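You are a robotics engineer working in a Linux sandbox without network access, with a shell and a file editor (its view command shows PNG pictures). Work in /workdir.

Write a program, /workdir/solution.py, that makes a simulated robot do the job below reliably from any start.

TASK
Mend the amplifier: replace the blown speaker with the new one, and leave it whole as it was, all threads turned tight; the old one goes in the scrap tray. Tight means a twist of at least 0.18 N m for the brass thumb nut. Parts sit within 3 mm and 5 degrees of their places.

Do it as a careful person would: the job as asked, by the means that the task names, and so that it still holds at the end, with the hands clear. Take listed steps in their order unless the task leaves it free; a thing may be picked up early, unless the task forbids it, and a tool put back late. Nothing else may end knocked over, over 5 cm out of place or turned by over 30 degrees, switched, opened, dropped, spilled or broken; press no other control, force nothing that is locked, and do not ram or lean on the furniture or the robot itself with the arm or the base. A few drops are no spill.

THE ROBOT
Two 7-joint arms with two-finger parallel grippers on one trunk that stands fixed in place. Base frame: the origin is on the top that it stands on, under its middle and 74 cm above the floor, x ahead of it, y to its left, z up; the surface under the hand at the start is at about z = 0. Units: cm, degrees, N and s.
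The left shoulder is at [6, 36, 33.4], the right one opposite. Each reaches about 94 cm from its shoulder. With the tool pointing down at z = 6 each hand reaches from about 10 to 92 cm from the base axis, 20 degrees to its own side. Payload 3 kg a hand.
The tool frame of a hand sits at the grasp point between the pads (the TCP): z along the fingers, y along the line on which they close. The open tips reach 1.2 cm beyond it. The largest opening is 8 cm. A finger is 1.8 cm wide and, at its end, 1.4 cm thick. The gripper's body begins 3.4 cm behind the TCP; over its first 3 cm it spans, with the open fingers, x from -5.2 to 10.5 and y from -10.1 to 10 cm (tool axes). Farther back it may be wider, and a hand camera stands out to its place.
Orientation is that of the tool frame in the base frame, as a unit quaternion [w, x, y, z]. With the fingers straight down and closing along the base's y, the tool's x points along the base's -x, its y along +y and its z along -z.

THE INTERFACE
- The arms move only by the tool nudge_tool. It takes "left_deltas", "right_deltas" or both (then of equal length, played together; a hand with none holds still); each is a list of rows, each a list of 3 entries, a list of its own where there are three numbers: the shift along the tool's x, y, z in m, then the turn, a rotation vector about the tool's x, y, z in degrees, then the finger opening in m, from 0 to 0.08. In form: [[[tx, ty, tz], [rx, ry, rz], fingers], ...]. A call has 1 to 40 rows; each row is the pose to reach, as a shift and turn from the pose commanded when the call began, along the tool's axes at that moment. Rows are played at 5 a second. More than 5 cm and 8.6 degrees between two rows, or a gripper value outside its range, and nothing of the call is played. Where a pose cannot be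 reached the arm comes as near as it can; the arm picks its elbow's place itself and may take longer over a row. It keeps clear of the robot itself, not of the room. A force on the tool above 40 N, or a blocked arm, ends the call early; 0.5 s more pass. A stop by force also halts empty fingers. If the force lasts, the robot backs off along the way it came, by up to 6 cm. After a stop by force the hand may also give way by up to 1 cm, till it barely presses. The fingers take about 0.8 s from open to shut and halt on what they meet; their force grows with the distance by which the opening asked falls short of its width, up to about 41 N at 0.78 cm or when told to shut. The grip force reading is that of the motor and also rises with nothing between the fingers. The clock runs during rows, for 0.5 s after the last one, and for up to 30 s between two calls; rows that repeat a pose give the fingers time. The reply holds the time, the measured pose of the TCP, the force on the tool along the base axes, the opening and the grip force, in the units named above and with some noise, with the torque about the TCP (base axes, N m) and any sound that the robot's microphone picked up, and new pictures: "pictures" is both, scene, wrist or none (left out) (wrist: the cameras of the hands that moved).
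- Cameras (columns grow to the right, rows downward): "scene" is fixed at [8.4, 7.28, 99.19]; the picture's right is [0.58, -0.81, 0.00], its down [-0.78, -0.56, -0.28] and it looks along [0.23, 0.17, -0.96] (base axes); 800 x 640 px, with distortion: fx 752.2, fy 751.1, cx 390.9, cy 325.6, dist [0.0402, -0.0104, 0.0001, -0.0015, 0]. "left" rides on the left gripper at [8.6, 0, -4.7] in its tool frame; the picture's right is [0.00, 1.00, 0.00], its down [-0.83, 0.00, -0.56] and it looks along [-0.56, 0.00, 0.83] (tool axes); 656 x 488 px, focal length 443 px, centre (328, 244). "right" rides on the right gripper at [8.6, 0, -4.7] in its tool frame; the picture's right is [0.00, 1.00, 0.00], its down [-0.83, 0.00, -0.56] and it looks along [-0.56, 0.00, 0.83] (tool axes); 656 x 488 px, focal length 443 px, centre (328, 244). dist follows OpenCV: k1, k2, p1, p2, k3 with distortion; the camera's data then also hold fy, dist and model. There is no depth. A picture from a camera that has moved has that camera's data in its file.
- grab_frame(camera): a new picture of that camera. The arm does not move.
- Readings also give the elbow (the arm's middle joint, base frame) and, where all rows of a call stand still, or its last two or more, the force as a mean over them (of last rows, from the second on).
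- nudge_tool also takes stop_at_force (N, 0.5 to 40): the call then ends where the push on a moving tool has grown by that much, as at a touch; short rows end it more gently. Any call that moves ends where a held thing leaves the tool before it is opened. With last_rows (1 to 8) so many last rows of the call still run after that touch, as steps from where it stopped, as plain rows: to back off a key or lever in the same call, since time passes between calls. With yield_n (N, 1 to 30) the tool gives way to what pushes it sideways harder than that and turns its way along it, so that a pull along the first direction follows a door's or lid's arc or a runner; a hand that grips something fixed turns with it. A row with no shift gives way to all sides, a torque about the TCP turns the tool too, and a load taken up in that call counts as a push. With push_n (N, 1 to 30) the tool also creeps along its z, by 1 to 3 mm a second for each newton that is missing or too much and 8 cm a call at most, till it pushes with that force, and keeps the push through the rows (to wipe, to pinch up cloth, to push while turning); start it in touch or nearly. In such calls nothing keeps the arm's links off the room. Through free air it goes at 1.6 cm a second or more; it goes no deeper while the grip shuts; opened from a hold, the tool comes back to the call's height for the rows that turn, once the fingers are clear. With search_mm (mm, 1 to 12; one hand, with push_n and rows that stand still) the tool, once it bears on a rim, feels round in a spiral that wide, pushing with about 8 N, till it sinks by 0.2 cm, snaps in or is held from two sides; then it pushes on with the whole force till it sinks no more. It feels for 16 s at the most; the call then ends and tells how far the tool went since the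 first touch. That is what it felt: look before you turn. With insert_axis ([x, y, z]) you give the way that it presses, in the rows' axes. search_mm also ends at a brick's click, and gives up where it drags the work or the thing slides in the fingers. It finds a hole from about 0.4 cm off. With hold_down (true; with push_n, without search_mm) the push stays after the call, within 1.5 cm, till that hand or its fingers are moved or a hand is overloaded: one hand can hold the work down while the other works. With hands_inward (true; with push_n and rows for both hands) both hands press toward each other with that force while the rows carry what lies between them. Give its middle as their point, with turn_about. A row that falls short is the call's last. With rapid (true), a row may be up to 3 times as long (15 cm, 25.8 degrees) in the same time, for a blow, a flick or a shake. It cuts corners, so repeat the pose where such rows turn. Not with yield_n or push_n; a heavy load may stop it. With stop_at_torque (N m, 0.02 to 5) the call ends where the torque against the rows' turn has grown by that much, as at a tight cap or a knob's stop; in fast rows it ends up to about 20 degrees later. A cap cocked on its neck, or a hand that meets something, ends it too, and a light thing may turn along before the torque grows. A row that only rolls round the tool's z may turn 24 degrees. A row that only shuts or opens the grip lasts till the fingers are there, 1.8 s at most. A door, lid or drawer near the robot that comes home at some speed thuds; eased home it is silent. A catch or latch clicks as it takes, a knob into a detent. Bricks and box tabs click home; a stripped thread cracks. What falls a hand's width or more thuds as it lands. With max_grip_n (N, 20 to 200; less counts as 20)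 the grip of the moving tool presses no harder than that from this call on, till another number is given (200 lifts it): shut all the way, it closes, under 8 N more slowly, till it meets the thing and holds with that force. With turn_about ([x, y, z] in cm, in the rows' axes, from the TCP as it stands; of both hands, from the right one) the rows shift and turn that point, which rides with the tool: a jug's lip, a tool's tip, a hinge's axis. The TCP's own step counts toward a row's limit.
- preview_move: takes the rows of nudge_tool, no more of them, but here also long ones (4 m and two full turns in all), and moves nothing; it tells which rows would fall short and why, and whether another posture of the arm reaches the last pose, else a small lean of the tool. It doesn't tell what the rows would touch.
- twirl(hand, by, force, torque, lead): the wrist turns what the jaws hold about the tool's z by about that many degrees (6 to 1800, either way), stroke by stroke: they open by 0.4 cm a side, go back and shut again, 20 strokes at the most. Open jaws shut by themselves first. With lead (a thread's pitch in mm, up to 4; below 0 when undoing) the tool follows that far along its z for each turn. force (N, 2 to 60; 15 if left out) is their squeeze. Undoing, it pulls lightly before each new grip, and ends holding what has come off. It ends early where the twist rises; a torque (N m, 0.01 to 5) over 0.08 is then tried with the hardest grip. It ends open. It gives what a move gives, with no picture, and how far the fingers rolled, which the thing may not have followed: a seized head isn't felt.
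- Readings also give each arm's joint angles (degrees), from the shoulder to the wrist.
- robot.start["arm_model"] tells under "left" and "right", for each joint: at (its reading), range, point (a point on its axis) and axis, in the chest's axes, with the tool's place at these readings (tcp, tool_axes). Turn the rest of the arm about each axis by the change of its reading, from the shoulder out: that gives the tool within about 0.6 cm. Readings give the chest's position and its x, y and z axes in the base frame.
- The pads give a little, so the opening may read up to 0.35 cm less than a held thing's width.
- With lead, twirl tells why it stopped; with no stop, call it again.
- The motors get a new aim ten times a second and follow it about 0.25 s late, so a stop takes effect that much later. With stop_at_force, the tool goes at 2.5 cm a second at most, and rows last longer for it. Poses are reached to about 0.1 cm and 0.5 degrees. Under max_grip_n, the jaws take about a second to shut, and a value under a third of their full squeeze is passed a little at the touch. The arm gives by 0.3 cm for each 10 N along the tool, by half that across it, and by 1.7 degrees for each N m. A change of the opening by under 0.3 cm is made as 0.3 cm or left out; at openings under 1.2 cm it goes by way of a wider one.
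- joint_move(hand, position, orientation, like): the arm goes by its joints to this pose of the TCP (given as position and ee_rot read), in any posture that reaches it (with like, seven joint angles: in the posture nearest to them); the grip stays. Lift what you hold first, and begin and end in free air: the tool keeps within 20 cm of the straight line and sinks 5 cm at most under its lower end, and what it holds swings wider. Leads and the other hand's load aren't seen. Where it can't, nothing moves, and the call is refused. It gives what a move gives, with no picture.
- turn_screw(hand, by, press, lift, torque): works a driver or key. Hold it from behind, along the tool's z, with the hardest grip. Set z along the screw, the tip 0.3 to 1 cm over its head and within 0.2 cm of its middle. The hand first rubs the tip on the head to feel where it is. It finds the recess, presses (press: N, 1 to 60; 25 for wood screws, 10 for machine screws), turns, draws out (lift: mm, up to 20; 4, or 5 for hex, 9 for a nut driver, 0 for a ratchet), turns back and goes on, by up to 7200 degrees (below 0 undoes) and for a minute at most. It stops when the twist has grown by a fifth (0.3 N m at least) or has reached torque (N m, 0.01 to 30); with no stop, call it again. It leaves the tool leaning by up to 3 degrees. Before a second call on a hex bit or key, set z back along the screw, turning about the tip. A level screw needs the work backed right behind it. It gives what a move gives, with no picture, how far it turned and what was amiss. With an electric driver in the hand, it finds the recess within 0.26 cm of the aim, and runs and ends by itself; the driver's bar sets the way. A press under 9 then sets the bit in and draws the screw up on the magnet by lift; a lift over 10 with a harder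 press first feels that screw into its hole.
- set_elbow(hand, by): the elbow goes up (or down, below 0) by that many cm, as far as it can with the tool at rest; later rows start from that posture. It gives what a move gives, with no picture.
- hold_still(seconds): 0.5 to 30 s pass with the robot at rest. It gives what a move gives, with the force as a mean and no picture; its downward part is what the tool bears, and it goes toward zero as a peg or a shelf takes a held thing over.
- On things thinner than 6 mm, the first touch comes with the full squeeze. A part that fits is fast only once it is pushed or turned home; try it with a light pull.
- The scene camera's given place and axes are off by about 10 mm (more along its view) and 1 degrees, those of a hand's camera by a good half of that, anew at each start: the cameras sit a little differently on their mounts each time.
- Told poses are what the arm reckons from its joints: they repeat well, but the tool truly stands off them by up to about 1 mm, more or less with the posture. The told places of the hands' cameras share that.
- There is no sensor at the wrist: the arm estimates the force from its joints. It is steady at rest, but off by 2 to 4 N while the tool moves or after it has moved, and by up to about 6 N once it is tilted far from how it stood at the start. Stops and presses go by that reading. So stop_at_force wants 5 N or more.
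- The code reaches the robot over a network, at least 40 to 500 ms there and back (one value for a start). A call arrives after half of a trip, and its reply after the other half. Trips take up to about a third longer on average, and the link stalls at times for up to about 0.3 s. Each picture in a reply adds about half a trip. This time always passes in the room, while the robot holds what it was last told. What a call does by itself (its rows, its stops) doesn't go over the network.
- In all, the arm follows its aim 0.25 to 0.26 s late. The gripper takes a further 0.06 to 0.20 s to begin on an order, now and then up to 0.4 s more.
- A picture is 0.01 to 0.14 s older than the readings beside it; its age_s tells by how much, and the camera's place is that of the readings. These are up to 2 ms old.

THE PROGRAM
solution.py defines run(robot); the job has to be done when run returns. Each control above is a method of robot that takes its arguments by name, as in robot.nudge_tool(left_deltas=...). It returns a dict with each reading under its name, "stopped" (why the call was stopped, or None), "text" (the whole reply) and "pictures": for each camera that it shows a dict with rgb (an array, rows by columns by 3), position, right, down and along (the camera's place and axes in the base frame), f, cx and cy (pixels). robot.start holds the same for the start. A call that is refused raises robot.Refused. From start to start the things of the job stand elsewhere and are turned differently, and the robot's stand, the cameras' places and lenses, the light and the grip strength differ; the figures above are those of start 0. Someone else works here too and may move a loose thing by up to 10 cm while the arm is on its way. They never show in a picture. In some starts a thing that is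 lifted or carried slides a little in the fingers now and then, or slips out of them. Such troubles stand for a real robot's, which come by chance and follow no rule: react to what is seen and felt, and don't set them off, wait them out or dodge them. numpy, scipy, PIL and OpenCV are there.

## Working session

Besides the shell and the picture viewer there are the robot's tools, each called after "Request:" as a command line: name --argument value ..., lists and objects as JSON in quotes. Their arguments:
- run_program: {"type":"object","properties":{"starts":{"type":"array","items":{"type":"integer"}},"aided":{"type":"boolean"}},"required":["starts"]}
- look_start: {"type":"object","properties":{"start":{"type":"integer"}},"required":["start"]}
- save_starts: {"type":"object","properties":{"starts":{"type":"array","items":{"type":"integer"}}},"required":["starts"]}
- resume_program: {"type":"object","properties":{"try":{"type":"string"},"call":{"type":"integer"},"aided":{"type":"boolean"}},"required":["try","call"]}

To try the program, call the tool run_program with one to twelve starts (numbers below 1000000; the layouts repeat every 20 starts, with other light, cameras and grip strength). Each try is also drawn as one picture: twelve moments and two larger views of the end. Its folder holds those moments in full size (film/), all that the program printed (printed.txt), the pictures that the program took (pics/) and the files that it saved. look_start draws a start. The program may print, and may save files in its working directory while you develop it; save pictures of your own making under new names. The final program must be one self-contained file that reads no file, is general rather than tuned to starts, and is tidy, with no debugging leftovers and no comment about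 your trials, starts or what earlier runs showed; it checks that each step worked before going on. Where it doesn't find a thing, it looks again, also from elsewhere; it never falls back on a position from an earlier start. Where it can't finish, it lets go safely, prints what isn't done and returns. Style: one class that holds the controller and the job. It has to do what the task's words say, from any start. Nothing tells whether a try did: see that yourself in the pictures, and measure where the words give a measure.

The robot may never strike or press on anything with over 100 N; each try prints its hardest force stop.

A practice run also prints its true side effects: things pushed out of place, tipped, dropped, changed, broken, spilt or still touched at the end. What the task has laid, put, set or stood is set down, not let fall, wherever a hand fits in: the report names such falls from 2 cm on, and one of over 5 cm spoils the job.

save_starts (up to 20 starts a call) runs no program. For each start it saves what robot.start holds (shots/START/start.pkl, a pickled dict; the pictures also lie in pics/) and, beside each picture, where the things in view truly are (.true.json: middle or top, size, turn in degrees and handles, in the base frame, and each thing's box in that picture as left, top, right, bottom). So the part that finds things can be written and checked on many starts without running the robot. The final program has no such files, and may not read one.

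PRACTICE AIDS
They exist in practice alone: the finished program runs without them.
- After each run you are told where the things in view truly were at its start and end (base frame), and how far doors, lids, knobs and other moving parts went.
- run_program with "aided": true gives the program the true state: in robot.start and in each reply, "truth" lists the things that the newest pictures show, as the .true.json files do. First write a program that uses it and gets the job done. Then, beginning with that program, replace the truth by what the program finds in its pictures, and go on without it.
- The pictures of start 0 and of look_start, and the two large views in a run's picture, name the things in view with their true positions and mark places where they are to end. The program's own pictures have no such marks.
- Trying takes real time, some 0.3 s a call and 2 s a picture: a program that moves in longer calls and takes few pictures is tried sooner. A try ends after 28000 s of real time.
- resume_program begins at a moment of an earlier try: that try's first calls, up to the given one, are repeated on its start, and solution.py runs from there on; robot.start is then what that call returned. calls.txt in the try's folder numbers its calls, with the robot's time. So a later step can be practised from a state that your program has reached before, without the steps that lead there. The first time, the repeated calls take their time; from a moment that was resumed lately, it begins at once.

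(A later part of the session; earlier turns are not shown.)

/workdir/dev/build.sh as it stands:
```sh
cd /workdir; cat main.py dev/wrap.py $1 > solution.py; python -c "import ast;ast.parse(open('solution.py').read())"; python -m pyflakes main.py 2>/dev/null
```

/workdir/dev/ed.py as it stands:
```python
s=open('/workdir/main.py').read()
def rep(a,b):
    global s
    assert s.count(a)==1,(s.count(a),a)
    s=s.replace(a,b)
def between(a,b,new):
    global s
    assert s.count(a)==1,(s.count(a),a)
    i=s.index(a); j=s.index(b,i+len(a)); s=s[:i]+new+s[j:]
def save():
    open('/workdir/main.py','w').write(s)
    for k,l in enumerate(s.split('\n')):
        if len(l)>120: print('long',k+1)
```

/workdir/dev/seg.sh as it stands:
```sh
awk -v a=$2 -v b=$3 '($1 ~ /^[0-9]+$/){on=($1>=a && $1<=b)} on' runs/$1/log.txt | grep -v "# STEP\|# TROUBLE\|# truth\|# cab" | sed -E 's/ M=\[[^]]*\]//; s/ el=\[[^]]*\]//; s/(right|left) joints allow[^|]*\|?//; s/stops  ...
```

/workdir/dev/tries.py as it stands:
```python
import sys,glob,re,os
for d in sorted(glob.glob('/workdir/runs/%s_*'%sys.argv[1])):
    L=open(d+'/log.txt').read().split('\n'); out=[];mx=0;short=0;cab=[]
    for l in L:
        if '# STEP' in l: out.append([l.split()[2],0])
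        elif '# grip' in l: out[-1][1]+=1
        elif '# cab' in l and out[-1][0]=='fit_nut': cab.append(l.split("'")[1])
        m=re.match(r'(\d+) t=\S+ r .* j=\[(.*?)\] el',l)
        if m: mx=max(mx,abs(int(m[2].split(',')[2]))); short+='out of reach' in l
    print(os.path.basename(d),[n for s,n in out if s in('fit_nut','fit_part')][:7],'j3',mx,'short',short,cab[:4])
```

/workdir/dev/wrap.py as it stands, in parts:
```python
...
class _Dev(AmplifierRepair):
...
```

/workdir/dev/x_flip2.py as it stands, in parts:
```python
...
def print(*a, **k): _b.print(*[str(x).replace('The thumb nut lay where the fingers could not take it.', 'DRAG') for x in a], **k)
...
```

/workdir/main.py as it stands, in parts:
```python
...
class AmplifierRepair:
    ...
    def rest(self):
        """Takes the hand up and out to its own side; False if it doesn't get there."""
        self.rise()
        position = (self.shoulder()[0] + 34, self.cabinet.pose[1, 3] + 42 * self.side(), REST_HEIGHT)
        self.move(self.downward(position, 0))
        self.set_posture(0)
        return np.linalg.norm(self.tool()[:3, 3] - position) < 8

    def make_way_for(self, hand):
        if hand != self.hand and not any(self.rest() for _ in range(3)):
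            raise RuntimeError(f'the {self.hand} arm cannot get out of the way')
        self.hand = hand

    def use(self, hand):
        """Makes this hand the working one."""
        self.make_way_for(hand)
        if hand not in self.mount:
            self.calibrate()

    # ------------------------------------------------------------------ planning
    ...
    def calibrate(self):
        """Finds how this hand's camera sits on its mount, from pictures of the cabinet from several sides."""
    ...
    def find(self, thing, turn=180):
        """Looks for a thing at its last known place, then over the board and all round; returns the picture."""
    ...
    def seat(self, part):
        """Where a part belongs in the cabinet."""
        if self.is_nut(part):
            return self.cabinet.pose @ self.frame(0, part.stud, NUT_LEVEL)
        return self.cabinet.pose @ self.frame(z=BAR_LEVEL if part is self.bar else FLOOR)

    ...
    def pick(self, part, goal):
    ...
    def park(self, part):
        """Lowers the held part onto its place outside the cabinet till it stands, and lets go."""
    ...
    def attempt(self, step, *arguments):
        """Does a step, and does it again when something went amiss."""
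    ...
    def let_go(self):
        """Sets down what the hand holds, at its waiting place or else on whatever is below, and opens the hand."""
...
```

Request:
run_program --starts '[54,55,56,57,58,59,60,61,62,63]' --aided true

```text
start 54: the program ran to its end; ended at 871 s after 410 calls; force stops 0; side effects: none; picture: runs/047_start54/film.png
truly, at the start (base frame, cm): new speaker middle [39.9, 45.9, 3.4], turned 48.0 degrees; clamp bar middle [30.0, 19.0, 7.6], turned -90.0 degrees; brass thumb nut middle [30.0, 25.8, 8.6], turned -90.0 degrees; brass thumb nut middle [30.0, 12.2, 8.6], turned -90.0 degrees; blown speaker middle [30.4, 19.0, 4.6], turned -90.0 degrees; scrap tray top [37.0, -3.2, 1.3], turned -90.0 degrees; speaker change leaflet middle [59.3, 20.0, 13.3], turned -89.0 degrees; drum pad set volume knob middle [81.1, -7.0, 8.4], turned to 0.0 degrees (shut 0.0, open 270.0); scrap tray middle [37.0, -3.2, 2.0], turned -90.0 degrees; blue pedal lead middle [31.4, 65.3, 0.4]; practice amplifier cabinet middle [32.7, 19.0, 4.9], turned -90.0 degrees; blue patch plug middle [20.5, 63.2, 0.7], turned -90.0 degrees; drum pad set power switch middle [80.6, -22.0, 9.0], turned to -0.0 degrees (shut 0.0, open 36.0); amplifier work board middle [32.0, 19.0, 0.5], turned -90.0 degrees
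truly, at the end (base frame, cm): new speaker middle [30.3, 18.6, 4.6], turned -90.0 degrees; clamp bar middle [29.8, 18.6, 7.6], turned -90.0 degrees; brass thumb nut middle [29.8, 25.4, 8.6], turned -167.0 degrees; brass thumb nut middle [29.9, 11.8, 8.6], turned 6.0 degrees; blown speaker middle [37.5, -3.3, 3.8], turned -89.0 degrees; scrap tray top [37.0, -3.2, 1.3], turned -90.0 degrees; yellow pedal lead middle [31.4, -27.3, 0.4]; blue pedal lead middle [31.4, 65.3, 0.4]; blue patch plug middle [20.5, 63.2, 0.7], turned -90.0 degrees; yellow patch plug middle [20.5, -25.2, 0.7], turned -90.0 degrees; scrap tray middle [37.0, -3.2, 2.0], turned -90.0 degrees; yellow patch plug middle [20.5, -29.4, 0.7], turned -90.0 degrees
truly, parts that move: drum pad set volume knob turns from 0 (shut) to 270 (open) degrees: 0 at the start, 0 to 0 on the way, 0 at the end; drum pad set power switch turns from 0 (shut) to 36 (open) degrees: -0 at the start, -0 to -0 on the way, -0 at the end
The amplifier is mended.
cpu 36

start 55: the program ran to its end; ended at 974 s after 510 calls; force stops 0; side effects: none; picture: runs/047_start55/film.png
truly, at the start (base frame, cm): new speaker middle [26.8, 43.9, 3.4], turned 66.0 degrees; clamp bar middle [30.0, 19.0, 7.6], turned -90.0 degrees; brass thumb nut middle [30.0, 25.8, 8.6], turned -90.0 degrees; brass thumb nut middle [30.0, 12.2, 8.6], turned -90.0 degrees; blown speaker middle [30.4, 19.0, 4.6], turned -90.0 degrees; scrap tray top [37.0, -3.2, 1.3], turned -90.0 degrees; speaker change leaflet middle [59.1, 18.7, 13.3], turned -91.0 degrees; scrap tray middle [37.0, -3.2, 2.0], turned -90.0 degrees; practice amplifier cabinet middle [32.6, 19.0, 4.9], turned -90.0 degrees; amplifier work board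 middle [32.0, 19.0, 0.5], turned -90.0 degrees; blue patch plug middle [20.5, 63.2, 0.7], turned -90.0 degrees; drum pad set volume knob middle [81.1, -7.0, 8.4], turned to 0.0 degrees (shut 0.0, open 270.0); blue pedal lead middle [31.4, 65.3, 0.4]; blue patch plug middle [20.5, 67.4, 0.7], turned -90.0 degrees
truly, at the end (base frame, cm): new speaker middle [30.4, 18.8, 4.6], turned -90.0 degrees; clamp bar middle [30.0, 18.8, 7.6], turned -90.0 degrees; brass thumb nut middle [29.9, 25.6, 8.6], turned 154.0 degrees; brass thumb nut middle [30.0, 12.0, 8.6], turned -4.0 degrees; blown speaker middle [37.7, -3.3, 3.8], turned -99.0 degrees; scrap tray top [37.0, -3.2, 1.3], turned -90.0 degrees; yellow pedal lead middle [31.4, -27.3, 0.4]; blue pedal lead middle [31.4, 65.3, 0.4]; red pedal lead middle [31.4, 73.7, 0.4]; blue patch plug middle [20.5, 63.2, 0.7], turned -90.0 degrees; scrap tray middle [37.0, -3.2, 2.0], turned -90.0 degrees; blue patch plug middle [20.5, 67.4, 0.7], turned -90.0 degrees; red patch plug middle [20.5, 71.6, 0.7], turned -90.0 degrees; red patch plug middle [20.5, 75.8, 0.7], turned -90.0 degrees
truly, parts that move: drum pad set volume knob turns from 0 (shut) to 270 (open) degrees: 0 at the start, 0 to 0 on the way, 0 at the end
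The amplifier is mended.
cpu 29

start 56: the program ran to its end; ended at 829 s after 412 calls; force stops 0; side effects: none; picture: runs/047_start56/film.png
truly, at the start (base frame, cm): new speaker middle [41.8, 41.7, 3.4], turned 178.0 degrees; clamp bar middle [30.0, 19.0, 7.6], turned -90.0 degrees; brass thumb nut middle [30.0, 25.8, 8.6], turned -90.0 degrees; brass thumb nut middle [30.0, 12.2, 8.6], turned -90.0 degrees; blown speaker middle [30.4, 19.0, 4.6], turned -90.0 degrees; scrap tray top [37.0, -3.2, 1.3], turned -90.0 degrees; speaker change leaflet middle [59.7, 27.4, 13.3], turned -87.0 degrees; practice amplifier cabinet middle [32.7, 19.0, 4.9], turned -90.0 degrees; scrap tray middle [37.0, -3.2, 2.0], turned -90.0 degrees; amplifier work board middle [32.0, 19.0, 0.5], turned -90.0 degrees; blue pedal lead middle [31.4, 65.3, 0.4]; snare pad middle [95.0, 12.0, 8.5], slid to -0.0 (shut 0.0, open 0.3)
truly, at the end (base frame, cm): new speaker middle [30.3, 18.9, 4.6], turned -90.0 degrees; clamp bar middle [30.0, 18.8, 7.6], turned -90.0 degrees; brass thumb nut middle [29.9, 25.6, 8.6], turned 179.0 degrees; brass thumb nut middle [29.9, 12.0, 8.6], turned -13.0 degrees; blown speaker middle [37.7, -3.3, 3.8], turned -90.0 degrees; scrap tray top [37.0, -3.2, 1.3], turned -90.0 degrees; yellow pedal lead middle [31.4, -27.3, 0.4]; green pedal lead middle [31.4, -35.7, 0.4]; scrap tray middle [37.0, -3.2, 2.0], turned -90.0 degrees
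truly, parts that move: snare pad slides from 0 (shut) to 3 (open) mm: -0 at the start, -0 to -0 on the way, -0 at the end
The amplifier is mended.
cpu 29

start 57: the program ran to its end; ended at 796 s after 383 calls; force stops 0; side effects: none; picture: runs/047_start57/film.png
truly, at the start (base frame, cm): new speaker middle [38.1, 45.4, 3.4], turned 152.0 degrees; clamp bar middle [30.0, 19.0, 7.6], turned -90.0 degrees; brass thumb nut middle [30.0, 25.8, 8.6], turned -90.0 degrees; brass thumb nut middle [30.0, 12.2, 8.6], turned -90.0 degrees; blown speaker middle [30.4, 19.0, 4.6], turned -90.0 degrees; scrap tray top [37.0, -3.2, 1.3], turned -90.0 degrees; speaker change leaflet middle [60.0, 18.1, 13.3], turned -92.0 degrees; practice amplifier cabinet middle [32.7, 19.0, 4.9], turned -90.0 degrees; amplifier work board middle [32.0, 19.0, 0.5], turned -90.0 degrees; scrap tray middle [37.0, -3.2, 2.0], turned -90.0 degrees; blue pedal lead middle [31.4, 65.3, 0.4]
truly, at the end (base frame, cm): new speaker middle [30.4, 18.9, 4.6], turned -90.0 degrees; clamp bar middle [30.1, 18.9, 7.6], turned -90.0 degrees; brass thumb nut middle [30.0, 25.7, 8.6], turned -103.0 degrees; brass thumb nut middle [30.0, 12.1, 8.6], turned 9.0 degrees; blown speaker middle [37.6, -3.2, 3.8], turned -89.0 degrees; scrap tray top [37.0, -3.2, 1.3], turned -90.0 degrees; yellow pedal lead middle [31.4, -27.3, 0.4]; blue pedal lead middle [31.4, 65.3, 0.4]; red pedal lead middle [31.4, 73.7, 0.4]; yellow patch plug middle [20.5, -25.2, 0.7], turned -90.0 degrees; scrap tray middle [37.0, -3.2, 2.0], turned -90.0 degrees; blue patch plug middle [20.5, 63.2, 0.7], turned -90.0 degrees; yellow patch plug middle [20.5, -29.4, 0.7], turned -90.0 degrees; blue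 patch plug middle [20.5, 67.4, 0.7], turned -90.0 degrees; red patch plug middle [20.5, 71.6, 0.7], turned -90.0 degrees
The amplifier is mended.
cpu 38

start 58: the program ran to its end; ended at 839 s after 450 calls; force stops 0; side effects: none; picture: runs/047_start58/film.png
truly, at the start (base frame, cm): new speaker middle [25.6, 40.8, 3.4], turned 107.0 degrees; clamp bar middle [30.0, 19.0, 7.6], turned -90.0 degrees; brass thumb nut middle [30.0, 25.8, 8.6], turned -90.0 degrees; brass thumb nut middle [30.0, 12.2, 8.6], turned -90.0 degrees; blown speaker middle [30.4, 19.0, 4.6], turned -90.0 degrees; speaker change leaflet middle [58.8, 15.6, 13.3], turned -90.0 degrees; scrap tray middle [37.0, -3.2, 2.0], turned -90.0 degrees; practice amplifier cabinet middle [32.7, 19.0, 4.9], turned -90.0 degrees; blue pedal lead middle [31.4, 65.3, 0.4]; amplifier work board middle [32.0, 19.0, 0.5], turned -90.0 degrees; snare pad middle [95.0, 12.0, 8.5], slid to -0.0 (shut 0.0, open 0.3); drum pad set middle [93.0, -3.0, 4.8], turned -90.0 degrees
truly, at the end (base frame, cm): new speaker middle [30.4, 18.9, 4.6], turned -89.0 degrees; clamp bar middle [30.0, 18.8, 7.6], turned -90.0 degrees; brass thumb nut middle [29.9, 25.6, 8.6], turned 146.0 degrees; brass thumb nut middle [30.0, 12.0, 8.6], turned 3.0 degrees; blown speaker middle [37.7, -3.2, 3.8], turned -90.0 degrees; scrap tray top [37.0, -3.2, 1.3], turned -90.0 degrees; yellow pedal lead middle [31.4, -27.3, 0.4]; green pedal lead middle [31.4, -35.7, 0.4]; scrap tray middle [37.0, -3.2, 2.0], turned -90.0 degrees; yellow patch plug middle [20.5, -29.4, 0.7], turned -90.0 degrees
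truly, parts that move: snare pad slides from 0 (shut) to 3 (open) mm: -0 at the start, -0 to -0 on the way, -0 at the end
The amplifier is mended.
cpu 28

start 59: the program ran to its end; ended at 1197 s after 554 calls; force stops 1, the hardest at 40 N; side effects: none; picture: runs/047_start59/film.png
truly, at the start (base frame, cm): new speaker middle [39.2, 46.4, 3.4], turned 0.0 degrees; clamp bar middle [30.0, 19.0, 7.6], turned -90.0 degrees; brass thumb nut middle [30.0, 25.8, 8.6], turned -90.0 degrees; brass thumb nut middle [30.0, 12.2, 8.6], turned -90.0 degrees; blown speaker middle [30.4, 19.0, 4.6], turned -90.0 degrees; scrap tray top [37.0, -3.2, 1.3], turned -90.0 degrees; speaker change leaflet middle [59.1, 19.1, 13.3], turned -89.0 degrees; blue pedal lead middle [31.4, 65.3, 0.4]; scrap tray middle [37.0, -3.2, 2.0], turned -90.0 degrees; red pedal lead middle [31.4, 73.7, 0.4]; practice amplifier cabinet middle [32.7, 19.0, 4.9], turned -90.0 degrees; amplifier work board middle [32.0, 19.0, 0.5], turned -90.0 degrees
truly, at the end (base frame, cm): new speaker middle [30.1, 18.8, 4.6], turned -90.0 degrees; clamp bar middle [29.6, 18.8, 7.6], turned -91.0 degrees; brass thumb nut middle [29.7, 25.6, 8.6], turned -50.0 degrees; brass thumb nut middle [29.6, 12.0, 8.6], turned -106.0 degrees; blown speaker middle [37.3, -3.2, 3.8], turned -100.0 degrees; scrap tray top [37.0, -3.2, 1.3], turned -90.0 degrees; yellow pedal lead middle [31.4, -27.3, 0.4]; red pedal lead middle [31.4, 73.7, 0.4]; scrap tray middle [37.0, -3.2, 2.0], turned -90.0 degrees
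237: The fingers missed the thumb nut.
The amplifier is mended.
cpu 32

start 60: the program ran to its end; ended at 800 s after 399 calls; force stops 1, the hardest at 40 N; side effects: none; picture: runs/047_start60/film.png
truly, at the start (base frame, cm): new speaker middle [39.3, 47.1, 3.4], turned -1.0 degrees; clamp bar middle [30.0, 19.0, 7.6], turned -90.0 degrees; brass thumb nut middle [30.0, 25.8, 8.6], turned -90.0 degrees; brass thumb nut middle [30.0, 12.2, 8.6], turned -90.0 degrees; blown speaker middle [30.4, 19.0, 4.6], turned -90.0 degrees; scrap tray top [37.0, -3.2, 1.3], turned -90.0 degrees; speaker change leaflet middle [59.5, 20.1, 13.3], turned -91.0 degrees; blue pedal lead middle [31.4, 65.3, 0.4]; drum pad set volume knob middle [81.1, -7.0, 8.4], turned to 0.0 degrees (shut 0.0, open 270.0); blue patch plug middle [20.5, 63.2, 0.7], turned -90.0 degrees; red pedal lead middle [31.4, 73.7, 0.4]; blue patch plug middle [20.5, 67.4, 0.7], turned -90.0 degrees; scrap tray middle [37.0, -3.2, 2.0], turned -90.0 degrees; red patch plug middle [20.5, 71.6, 0.7], turned -90.0 degrees; red patch plug middle [20.5, 75.8, 0.7], turned -90.0 degrees; practice amplifier cabinet middle [32.7, 19.0, 4.9], turned -90.0 degrees
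truly, at the end (base frame, cm): new speaker middle [30.4, 18.9, 4.6], turned -90.0 degrees; clamp bar middle [29.9, 18.9, 7.6], turned -90.0 degrees; brass thumb nut middle [29.9, 25.6, 8.6], turned -164.0 degrees; brass thumb nut middle [29.9, 12.0, 8.6], turned -18.0 degrees; blown speaker middle [37.7, -3.3, 3.8], turned -90.0 degrees; scrap tray top [37.0, -3.2, 1.3], turned -90.0 degrees; yellow pedal lead middle [31.4, -27.3, 0.4]; blue pedal lead middle [31.4, 65.3, 0.4]; red pedal lead middle [31.4, 73.7, 0.4]; blue patch plug middle [20.5, 63.2, 0.7], turned -90.0 degrees; scrap tray middle [37.0, -3.2, 2.0], turned -90.0 degrees; blue patch plug middle [20.5, 67.4, 0.7], turned -90.0 degrees; red patch plug middle [20.5, 71.6, 0.7], turned -90.0 degrees; red patch plug middle [20.5, 75.8, 0.7], turned -90.0 degrees
truly, parts that move: drum pad set volume knob turns from 0 (shut) to 270 (open) degrees: 0 at the start, 0 to 0 on the way, 0 at the end; drum pad set power switch turns from 0 (shut) to 36 (open) degrees: -0 at the start, -0 to -0 on the way, -0 at the end
The amplifier is mended.
cpu 35

start 61: the program ran to its end; ended at 948 s after 491 calls; force stops 0; side effects: none; picture: runs/047_start61/film.png
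truly, at the start (base frame, cm): new speaker middle [26.7, 39.3, 3.4], turned 155.0 degrees; clamp bar middle [30.0, 19.0, 7.6], turned -90.0 degrees; brass thumb nut middle [30.0, 25.8, 8.6], turned -90.0 degrees; brass thumb nut middle [30.0, 12.2, 8.6], turned -90.0 degrees; blown speaker middle [30.4, 19.0, 4.6], turned -90.0 degrees; scrap tray top [37.0, -3.2, 1.3], turned -90.0 degrees; speaker change leaflet middle [60.9, 12.7, 13.3], turned -88.0 degrees; blue pedal lead middle [31.4, 65.3, 0.4]; blue patch plug middle [20.5, 63.2, 0.7], turned -90.0 degrees; red pedal lead middle [31.4, 73.7, 0.4]; practice amplifier cabinet middle [32.7, 19.0, 4.9], turned -90.0 degrees; scrap tray middle [37.0, -3.2, 2.0], turned -90.0 degrees; amplifier work board middle [32.0, 19.0, 0.5], turned -90.0 degrees
truly, at the end (base frame, cm): new speaker middle [30.3, 18.7, 4.6], turned -90.0 degrees; clamp bar middle [30.0, 18.7, 7.6], turned -90.0 degrees; brass thumb nut middle [29.9, 25.4, 8.6], turned -147.0 degrees; brass thumb nut middle [29.9, 11.8, 8.6], turned 5.0 degrees; blown speaker middle [37.5, -3.2, 3.8], turned -91.0 degrees; scrap tray top [37.0, -3.2, 1.3], turned -90.0 degrees; blue pedal lead middle [31.4, 65.3, 0.4]; yellow pedal lead middle [31.4, -27.3, 0.4]; green pedal lead middle [31.4, -35.7, 0.4]; blue patch plug middle [20.5, 63.2, 0.7], turned -90.0 degrees; yellow patch plug middle [20.5, -25.2, 0.7], turned -90.0 degrees; scrap tray middle [37.0, -3.2, 2.0], turned -90.0 degrees; yellow patch plug middle [20.5, -29.4, 0.7], turned -90.0 degrees; green patch plug middle [20.5, -33.6, 0.7], turned -90.0 degrees; green patch plug middle [20.5, -37.8, 0.7], turned -90.0 degrees
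161: The blown speaker slipped out of the fingers.
209: The fingers missed the new speaker.
339: The thumb nut slipped out of the fingers.
The amplifier is mended.
cpu 50

start 62: the program ran to its end; ended at 933 s after 448 calls; force stops 1, the hardest at 40 N; side effects: none; picture: runs/047_start62/film.png
truly, at the start (base frame, cm): new speaker middle [33.7, 50.0, 3.4], turned -79.0 degrees; clamp bar middle [30.0, 19.0, 7.6], turned -90.0 degrees; brass thumb nut middle [30.0, 25.8, 8.6], turned -90.0 degrees; brass thumb nut middle [30.0, 12.2, 8.6], turned -90.0 degrees; blown speaker middle [30.4, 19.0, 4.6], turned -90.0 degrees; scrap tray top [37.0, -3.2, 1.3], turned -90.0 degrees; speaker change leaflet middle [60.4, 19.4, 13.3], turned -90.0 degrees; blue pedal lead middle [31.4, 65.3, 0.4]; blue patch plug middle [20.5, 63.2, 0.7], turned -90.0 degrees; red pedal lead middle [31.4, 73.7, 0.4]; practice amplifier cabinet middle [32.7, 19.0, 4.9], turned -90.0 degrees; blue patch plug middle [20.5, 67.4, 0.7], turned -90.0 degrees; scrap tray middle [37.0, -3.2, 2.0], turned -90.0 degrees; red patch plug middle [20.5, 71.6, 0.7], turned -90.0 degrees; amplifier work board middle [32.0, 19.0, 0.5], turned -90.0 degrees
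truly, at the end (base frame, cm): new speaker middle [30.3, 18.8, 4.6], turned -90.0 degrees; clamp bar middle [29.8, 18.8, 7.6], turned -90.0 degrees; brass thumb nut middle [29.9, 25.5, 8.6], turned -168.0 degrees; brass thumb nut middle [29.9, 11.9, 8.6], turned -15.0 degrees; blown speaker middle [37.8, -3.2, 3.8], turned -91.0 degrees; scrap tray top [37.0, -3.2, 1.3], turned -90.0 degrees; yellow pedal lead middle [31.4, -27.3, 0.4]; blue pedal lead middle [31.4, 65.3, 0.4]; red pedal lead middle [31.4, 73.7, 0.4]; blue patch plug middle [20.5, 63.2, 0.7], turned -90.0 degrees; yellow patch plug middle [20.5, -25.2, 0.7], turned -90.0 degrees; scrap tray middle [37.0, -3.2, 2.0], turned -90.0 degrees; yellow patch plug middle [20.5, -29.4, 0.7], turned -90.0 degrees; green patch plug middle [20.5, -33.6, 0.7], turned -90.0 degrees
161: The blown speaker slipped out of the fingers.
243: The clamp bar slipped out of the fingers.
The amplifier is mended.
cpu 42

start 63: the program ran to its end; ended at 934 s after 463 calls; force stops 0; side effects: none; picture: runs/047_start63/film.png
truly, at the start (base frame, cm): new speaker middle [39.3, 43.8, 3.4], turned -96.0 degrees; clamp bar middle [30.0, 19.0, 7.6], turned -90.0 degrees; brass thumb nut middle [30.0, 25.8, 8.6], turned -90.0 degrees; brass thumb nut middle [30.0, 12.2, 8.6], turned -90.0 degrees; blown speaker middle [30.4, 19.0, 4.6], turned -90.0 degrees; scrap tray top [37.0, -3.2, 1.3], turned -90.0 degrees; speaker change leaflet middle [60.9, 18.6, 13.3], turned -89.0 degrees; scrap tray middle [37.0, -3.2, 2.0], turned -90.0 degrees; drum pad set volume knob middle [81.1, -7.0, 8.4], turned to 0.0 degrees (shut 0.0, open 270.0); practice amplifier cabinet middle [32.7, 19.0, 4.9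], turned -90.0 degrees; blue pedal lead middle [31.4, 65.3, 0.4]; amplifier work board middle [32.0, 19.0, 0.5], turned -90.0 degrees; drum pad set power switch middle [80.6, -22.0, 9.0], turned to -0.0 degrees (shut 0.0, open 36.0)
truly, at the end (base frame, cm): new speaker middle [30.5, 18.9, 4.6], turned -90.0 degrees; clamp bar middle [30.0, 18.9, 7.6], turned -90.0 degrees; brass thumb nut middle [30.0, 25.6, 8.6], turned -79.0 degrees; brass thumb nut middle [30.0, 12.0, 8.6], turned 7.0 degrees; blown speaker middle [37.7, -3.1, 3.8], turned -90.0 degrees; scrap tray top [37.0, -3.2, 1.3], turned -90.0 degrees; blue pedal lead middle [31.4, 65.3, 0.4]; yellow pedal lead middle [31.4, -27.3, 0.4]; red pedal lead middle [31.4, 73.7, 0.4]; green pedal lead middle [31.4, -35.7, 0.4]; blue patch plug middle [20.5, 63.2, 0.7], turned -90.0 degrees; yellow patch plug middle [20.5, -25.2, 0.7], turned -90.0 degrees; scrap tray middle [37.0, -3.2, 2.0], turned -90.0 degrees; blue patch plug middle [20.5, 67.4, 0.7], turned -90.0 degrees; red patch plug middle [20.5, 71.6, 0.7], turned -90.0 degrees; red patch plug middle [20.5, 75.8, 0.7], turned -90.0 degrees
truly, parts that move: drum pad set volume knob turns from 0 (shut) to 270 (open) degrees: 0 at the start, 0 to 0 on the way, 0 at the end; drum pad set power switch turns from 0 (shut) to 36 (open) degrees: -0 at the start, -0 to -0 on the way, -0 at the end
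129: The thumb nut slipped out of the fingers.
244: The clamp bar slipped out of the fingers.
The amplifier is mended.
cpu 39
```

```bash
cd /workdir; python dev/tries.py 047 | cut -c1-70; for r in 59 60 62; do n=$(grep -m1 "passed its limit" runs/047_start$r/log.txt | awk '{print $1}'); sh dev/seg.sh 047_start$r $((n-2)) $((n+1)) 165; echo; done; sh dev/seg.sh 047_start59 233 243 165; echo; sh dev/seg.sh 047_start61 204 210 165
```

```text
047_start54 [2, 1, 1, 1] j3 108 short 1 ['0.43/41', '0.51/46']
047_start55 [2, 1, 1, 1] j3 124 short 0 ['0.42/40', '0.62/49']
047_start56 [1, 1, 1, 1] j3 110 short 0 ['0.43/45', '0.49/45']
047_start57 [1, 1, 1, 1] j3 108 short 0 ['0.48/45', '0.52/47']
047_start58 [2, 1, 1, 1] j3 110 short 0 ['0.57/51', '0.71/56']
047_start59 [1, 1, 0, 2, 1] j3 110 short 0 ['0.52/49', '0.51/47', '0.5
047_start60 [1, 1, 1, 1] j3 111 short 0 ['0.54/51', '0.49/46']
047_start61 [0, 2, 6, 1, 0, 1] j3 123 short 0 ['0.39/38', '0.56/43']
047_start62 [2, 0, 1, 1, 1] j3 111 short 0 ['0.48/49', '0.51/47']
047_start63 [1, 0, 1, 1, 1] j3 136 short 0 ['0.54/54', '0.60/51']
233 n=10 {'saf': 12} p=[22.25, -7.77, 8.54] F=[-0.7, 1.3, 2.2] gap=3.6 g=0.0 j=[29, -1, 32, 169, 3, 12, -50] 
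234 n=1 {'pictures': 'wrist'} p=[22.24, -7.77, 8.54] F=[-0.8, 1.3, 2.2] gap=3.6 g=0.0 j=[29, -1, 32, 169, 3, 12, -50] 
   # spot thumb nut True [22.26 -7.79  1.02][  -0.2   -0.  -121.3] ['1.00/64']
235 n=16 {'saf': 8} p=[22.3, -7.82, 3.27] F=[-1.9, 1.0, 1.4] gap=3.6 g=0.0 j=[47, 14, 4, 164, -38, 2, -20]   stopped in row 16 :  passed its limit at 40 N (the readi
236 n=2 {'saf': 8} p=[22.32, -7.73, 3.24] F=[-0.7, -0.5, 2.2] gap=3.6 g=0.1 j=[47, 14, 4, 164, -38, 2, -20]   stopped in row 2 :  changed by as much as was asked; 

133 n=1 {'pictures': 'wrist'} p=[24.06, -9.06, 5.8] F=[0.8, 1.3, -0.2] gap=2.33 g=27.9 j=[-11, 15, 53, 163, -57, 14, -133] 
   # grip thumb nut [0.12 0.01 1.66][ 0.  -0.1 -0. ] ['0.98/47', '0.96/47', '0.98/47', '0.58/48']
134 n=6 {'saf': 7} p=[23.97, -9.06, 3.63] F=[0.2, 0.9, 0.3] gap=2.33 g=28.2 j=[-2, 20, 42, 160, -71, 14, -122] 
135 n=12 {'saf': 7} p=[23.94, -9.12, 2.74] F=[0.6, 0.6, -0.2] gap=2.33 g=28.1 j=[0, 22, 39, 158, -76, 14, -118]   stopped in row 9 :  passed its limit at 40 N (the r
136 n=6 {'saf': 7} p=[23.91, -9.12, 2.82] F=[0.8, 1.9, -0.3] gap=2.33 g=28.0 j=[0, 22, 39, 159, -76, 14, -118]   stopped in row 3 :  changed by as much as was asked;

136 n=1 {'pictures': 'wrist'} p=[24.12, -9.15, 5.86] F=[-1.2, -2.1, -0.5] gap=2.31 g=34.0 j=[-11, 14, 53, 164, -56, 14, -134] 
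   # grip thumb nut [0.19 0.03 1.75][0.1 0.  0. ] ['0.06/47', '0.94/48', '0.94/48', '0.54/50']
137 n=6 {'saf': 7} p=[24.0, -9.09, 3.7] F=[-0.5, -1.1, 0.2] gap=2.31 g=33.9 j=[-2, 20, 42, 160, -70, 14, -123] 
138 n=12 {'saf': 7} p=[24.05, -9.21, 2.72] F=[-0.6, -0.9, -0.8] gap=2.31 g=33.8 j=[0, 22, 38, 159, -76, 14, -119]   stopped in row 9 :  passed its limit at 40 N (the
139 n=1 {} p=[24.06, -9.21, 2.73] F=[-1.0, -1.3, 0.5] gap=3.52 g=0.1 j=[0, 22, 38, 159, -76, 14, -119]  

233 n=10 {'saf': 12} p=[22.25, -7.77, 8.54] F=[-0.7, 1.3, 2.2] gap=3.6 g=0.0 j=[29, -1, 32, 169, 3, 12, -50] 
234 n=1 {'pictures': 'wrist'} p=[22.24, -7.77, 8.54] F=[-0.8, 1.3, 2.2] gap=3.6 g=0.0 j=[29, -1, 32, 169, 3, 12, -50] 
   # spot thumb nut True [22.26 -7.79  1.02][  -0.2   -0.  -121.3] ['1.00/64']
235 n=16 {'saf': 8} p=[22.3, -7.82, 3.27] F=[-1.9, 1.0, 1.4] gap=3.6 g=0.0 j=[47, 14, 4, 164, -38, 2, -20]   stopped in row 16 :  passed its limit at 40 N (the readi
236 n=2 {'saf': 8} p=[22.32, -7.73, 3.24] F=[-0.7, -0.5, 2.2] gap=3.6 g=0.1 j=[47, 14, 4, 164, -38, 2, -20]   stopped in row 2 :  changed by as much as was asked; 
237 n=3 {} p=[22.38, -7.81, 9.21] F=[-0.1, -0.3, -0.4] gap=3.6 g=0.1 j=[25, -3, 37, 169, 8, 14, -54]  
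238 n=4 {} p=[22.29, -7.85, 20.01] F=[-1.2, 0.3, -0.9] gap=3.6 g=0.1 j=[34, -30, 31, 167, 23, 41, -65]  
239 n=6 {} p=[20.09, -3.81, 26.33] F=[-0.5, 0.5, 0.4] gap=3.6 g=0.1 j=[24, -23, 53, 144, -8, 74, -46]  
240 n=1 {'pictures': 'wrist'} p=[20.09, -3.83, 26.31] F=[-0.6, 0.6, 0.4] gap=3.6 g=0.0 j=[24, -23, 53, 144, -8, 73, -46]  
   # spot thumb nut True [25.04 -8.34  0.8 ][   0.2    0.2 -121.3] ['1.00/64']
   # misfit thumb nut [34.42  7.1   0.    0.1 ]
241 n=21 {} p=[25.0, -8.31, 12.28] F=[-1.3, 1.1, 1.1] gap=3.6 g=0.0 j=[1, -16, 64, 166, 36, 25, 43]  
242 n=10 {'saf': 12} p=[25.09, -8.41, 8.5] F=[-0.9, 0.0, 1.2] gap=3.6 g=0.0 j=[-26, 3, 78, 167, -13, 13, 76]  
243 n=1 {'pictures': 'wrist'} p=[25.08, -8.4, 8.5] F=[-0.9, 0.1, 1.2] gap=3.6 g=0.0 j=[-26, 3, 78, 167, -13, 13, 75]  
   # spot thumb nut True [25.29 -8.34  1.  ][  -0.     0.  -121.3] ['1.00/64']

204 n=2 {'saf': 12} p=[26.72, 39.87, 11.69] F=[0.9, -2.1, -1.5] gap=7.41 g=0.1 j=[-51, -12, 39, 167, 16, 58, -3] 
205 n=1 {'pictures': 'wrist'} p=[26.72, 39.87, 11.7] F=[0.9, -2.1, -1.5] gap=7.41 g=0.0 j=[-51, -12, 39, 167, 16, 58, -3] 
206 n=16 {'saf': 8} p=[26.93, 39.73, 5.7] F=[0.0, -1.3, -1.0] gap=7.41 g=0.1 j=[-53, 6, 38, 166, 3, 43, 7] 
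207 n=1 {} p=[26.93, 39.72, 5.69] F=[0.0, -1.3, -1.0] gap=0.0 g=29.7 j=[-53, 6, 38, 166, 3, 43, 7] 
208 n=1 {} p=[26.93, 39.72, 5.68] F=[0.0, -1.5, -1.1] gap=7.45 g=0.1 j=[-53, 6, 38, 166, 3, 43, 7] 
209 n=3 {} p=[26.95, 39.74, 11.68] F=[-1.3, -1.7, -2.7] gap=7.45 g=0.0 j=[-53, -13, 42, 166, 17, 58, -3] 
210 n=3 {} p=[26.86, 39.71, 19.97] F=[0.0, -1.8, -1.3] gap=7.45 g=0.1 j=[-48, -31, 35, 164, 19, 78, -7] 
```

```bash
cd /workdir; grep -n "STEP" runs/047_start61/log.txt | sed -n 7,14p; n=$(grep "STEP fit_part" runs/047_start61/log.txt | tail -1 | awk '{print $NF}'); awk -v a=$((n+7)) -v b=$((n+45)) '($1 ~ /^[0-9]+$/){on=($1>=a && $1<=b)} on' runs/047_start61/log.txt | grep "# grip\|# cab\|# truth\|stop_at_force': 11" | sed -E 's/ M=.*\| stopped/ stopped/; s/\(.blown[^)]*\)//; s/\(.brass[^)]*\),?//g' | cut -c1-200
```

```text
219:   # STEP scrap_old 161
254:   # STEP fit_part 182
307:   # STEP fit_part 209
360:   # STEP fit_part 245
439:   # STEP fit_nut 299
479:   # STEP fit_nut 332
491:   # STEP fit_nut 339
535:   # STEP tighten_nut 374
   # truth [('new spe', [30.4, 18.8, 4.6], -90.0, 0), ('clamp b', [20.1, -1.0, 1.4], -90.0, 0),   , ('practic', [32.6, 18.8, 4.9], -90.0, 0)]
   # truth [('new spe', [30.4, 18.8, 4.6], -90.0, 0), ('clamp b', [29.9, 19.0, 11.8], -90.0, 0),   , ('practic', [32.6, 18.8, 4.9], -90.0, 0)]
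   # grip clamp bar [0.04 0.06 1.42][-0.1  0.2 89.9] ['0.72/36', '0.81/36', '0.81/36', '0.59/34']
   # cab True [29.92 18.99  0.95][ 0.  -0.   0.3] ['0.73/53']
261 t=548.3 r nudge n=19 {'stop_at_force': 11} p=[29.99, 19.1, 10.39] F=[-2.5, 0.4, 3.1] stopped in row 8 (right hand): the force on the tool changed by as much as was asked; the commanded pose now li
262 t=550.0 r nudge n=15 {'stop_at_force': 11} p=[29.99, 19.11, 10.38] F=[-2.8, 1.6, 1.9] stopped in row 5 (right hand): the force on the tool changed by as much as was asked; the commanded pose now l
   # truth [('new spe', [30.4, 18.8, 4.6], -90.0, 0), ('clamp b', [30.0, 19.2, 11.7], -90.0, 0),   , ('practic', [32.6, 18.8, 4.9], -90.0, 0)]
   # grip clamp bar [0.05 0.06 1.4 ][-0.1  0.2 89.9] ['0.78/36', '0.78/36', '0.78/36', '0.78/36']
   # cab True [29.91 18.99  0.98][ 0.  -0.   0.3] ['0.71/51']
268 t=558.3 r nudge n=18 {'stop_at_force': 11} p=[29.98, 19.04, 10.38] F=[-2.1, -0.5, 3.9] stopped in row 9 (right hand): the force on the tool changed by as much as was asked; the commanded pose now 
269 t=559.9 r nudge n=15 {'stop_at_force': 11} p=[29.96, 19.02, 10.38] F=[-1.2, 0.5, 3.0] stopped in row 5 (right hand): the force on the tool changed by as much as was asked; the commanded pose now l
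   # truth [('new spe', [30.4, 18.8, 4.6], -90.0, 0), ('clamp b', [30.0, 19.1, 11.7], -90.0, 0),   , ('practic', [32.6, 18.8, 4.9], -90.0, 0)]
   # grip clamp bar [0.05 0.05 1.4 ][-0.   0.2 89.9] ['0.75/36', '0.75/36', '0.75/36', '0.75/36']
   # cab True [29.91 18.99  0.98][ 0.  -0.   0.2] ['0.71/52']
275 t=568.3 r nudge n=19 {'stop_at_force': 11} p=[29.93, 19.23, 10.37] F=[-2.5, -0.9, 1.9] stopped in row 8 (right hand): the force on the tool changed by as much as was asked; the commanded pose now 
276 t=570.0 r nudge n=15 {'stop_at_force': 11} p=[29.93, 19.19, 10.37] F=[-2.1, -0.4, 3.9] stopped in row 5 (right hand): the force on the tool changed by as much as was asked; the commanded pose now 
   # truth [('new spe', [30.4, 18.8, 4.6], -90.0, 0), ('clamp b', [30.0, 19.1, 11.7], -90.0, 1),   , ('practic', [32.6, 18.8, 4.9], -90.0, 0)]
   # grip clamp bar [0.06 0.07 1.42][-0.4  0.2 89.8] ['0.72/36', '0.72/36', '0.75/36', '0.75/36']
   # cab True [29.9  18.99  1.  ][ 0.1 -0.   0.2] ['0.71/51']
282 t=578.5 r nudge n=19 {'stop_at_force': 11} p=[29.87, 19.11, 10.35] F=[-1.8, 1.6, 3.2] stopped in row 9 (right hand): the force on the tool changed by as much as was asked; the commanded pose now l
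283 t=580.3 r nudge n=15 {'stop_at_force': 11} p=[29.86, 19.09, 10.35] F=[-1.4, 2.0, 3.6] stopped in row 6 (right hand): the force on the tool changed by as much as was asked; the commanded pose now l
   # truth [('new spe', [30.4, 18.8, 4.6], -90.0, 0), ('clamp b', [30.0, 19.1, 11.8], -90.0, 1),   , ('practic', [32.6, 18.8, 4.9], -90.0, 0)]
   # grip clamp bar [0.07 0.05 1.42][-0.6 -0.  89.8] ['0.75/36', '0.75/36', '0.75/36', '0.75/36']
   # cab True [29.91 18.99  0.99][ 0.  -0.   0.2] ['0.73/53']
289 t=589.1 r nudge n=18 {'stop_at_force': 11} p=[30.09, 19.16, 10.34] F=[-0.3, 0.9, 3.1] stopped in row 9 (right hand): the force on the tool changed by as much as was asked; the commanded pose now l
290 t=590.8 r nudge n=15 {'stop_at_force': 11} p=[30.14, 19.17, 10.33] F=[-0.7, -0.1, 2.8] stopped in row 5 (right hand): the force on the tool changed by as much as was asked; the commanded pose now 
```

```bash
cd /workdir/dev; cat > edit8.py <<'E'
from ed import *
rep('''        """Makes this hand the working one."""
        self.make_way_for(hand)
        if hand not in self.mount:
            self.calibrate()
''','''        """Makes this hand the working one; each arm reckons the cabinet's place a little differently."""
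        changed = hand != self.hand
        self.make_way_for(hand)
        if hand not in self.mount:
            self.calibrate()
        elif changed:
            self.find(self.cabinet)
''')
save()
E
python edit8.py; cat > x_spkdrop.py <<'E'

def _mend(s):
    s.attempt(s.survey); s.attempt(s.plan_places)
    rng = np.random.default_rng(int(s.robot.start['right_position'][0] * 100))
    try:
        for n in s.nuts: s.attempt(s.take_off_nut, n)
        s.attempt(s.put_aside, s.bar)
        s._next = (s.old, int(rng.integers(8, 20)))
        s.attempt(s.scrap_old)
        for k in range(4):
            if k:
                s.attempt(s.pick, s.new, s.new.place or s.seat(s.new)) if 0 else None
                s.new.place = None
                s.attempt(lambda: (s.pick(s.new, s.seat(s.new)), s.park(s.new)))
            s.attempt(s.pick, s.new, s.seat(s.new))
            s._count = int(rng.integers(4, 16))
            s.attempt(s.fit_part, s.new)
            print('   seated', s.robot.n)
    except RuntimeError as e: print(e, s.robot.n); s.let_go()
    s.rest()
_Dev.mend = _mend
E
cd ..; cp main.py dev/main_v11.py; sh dev/build.sh "dev/x_slip.py dev/x_spkdrop.py"
```

```text
(no output)
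```

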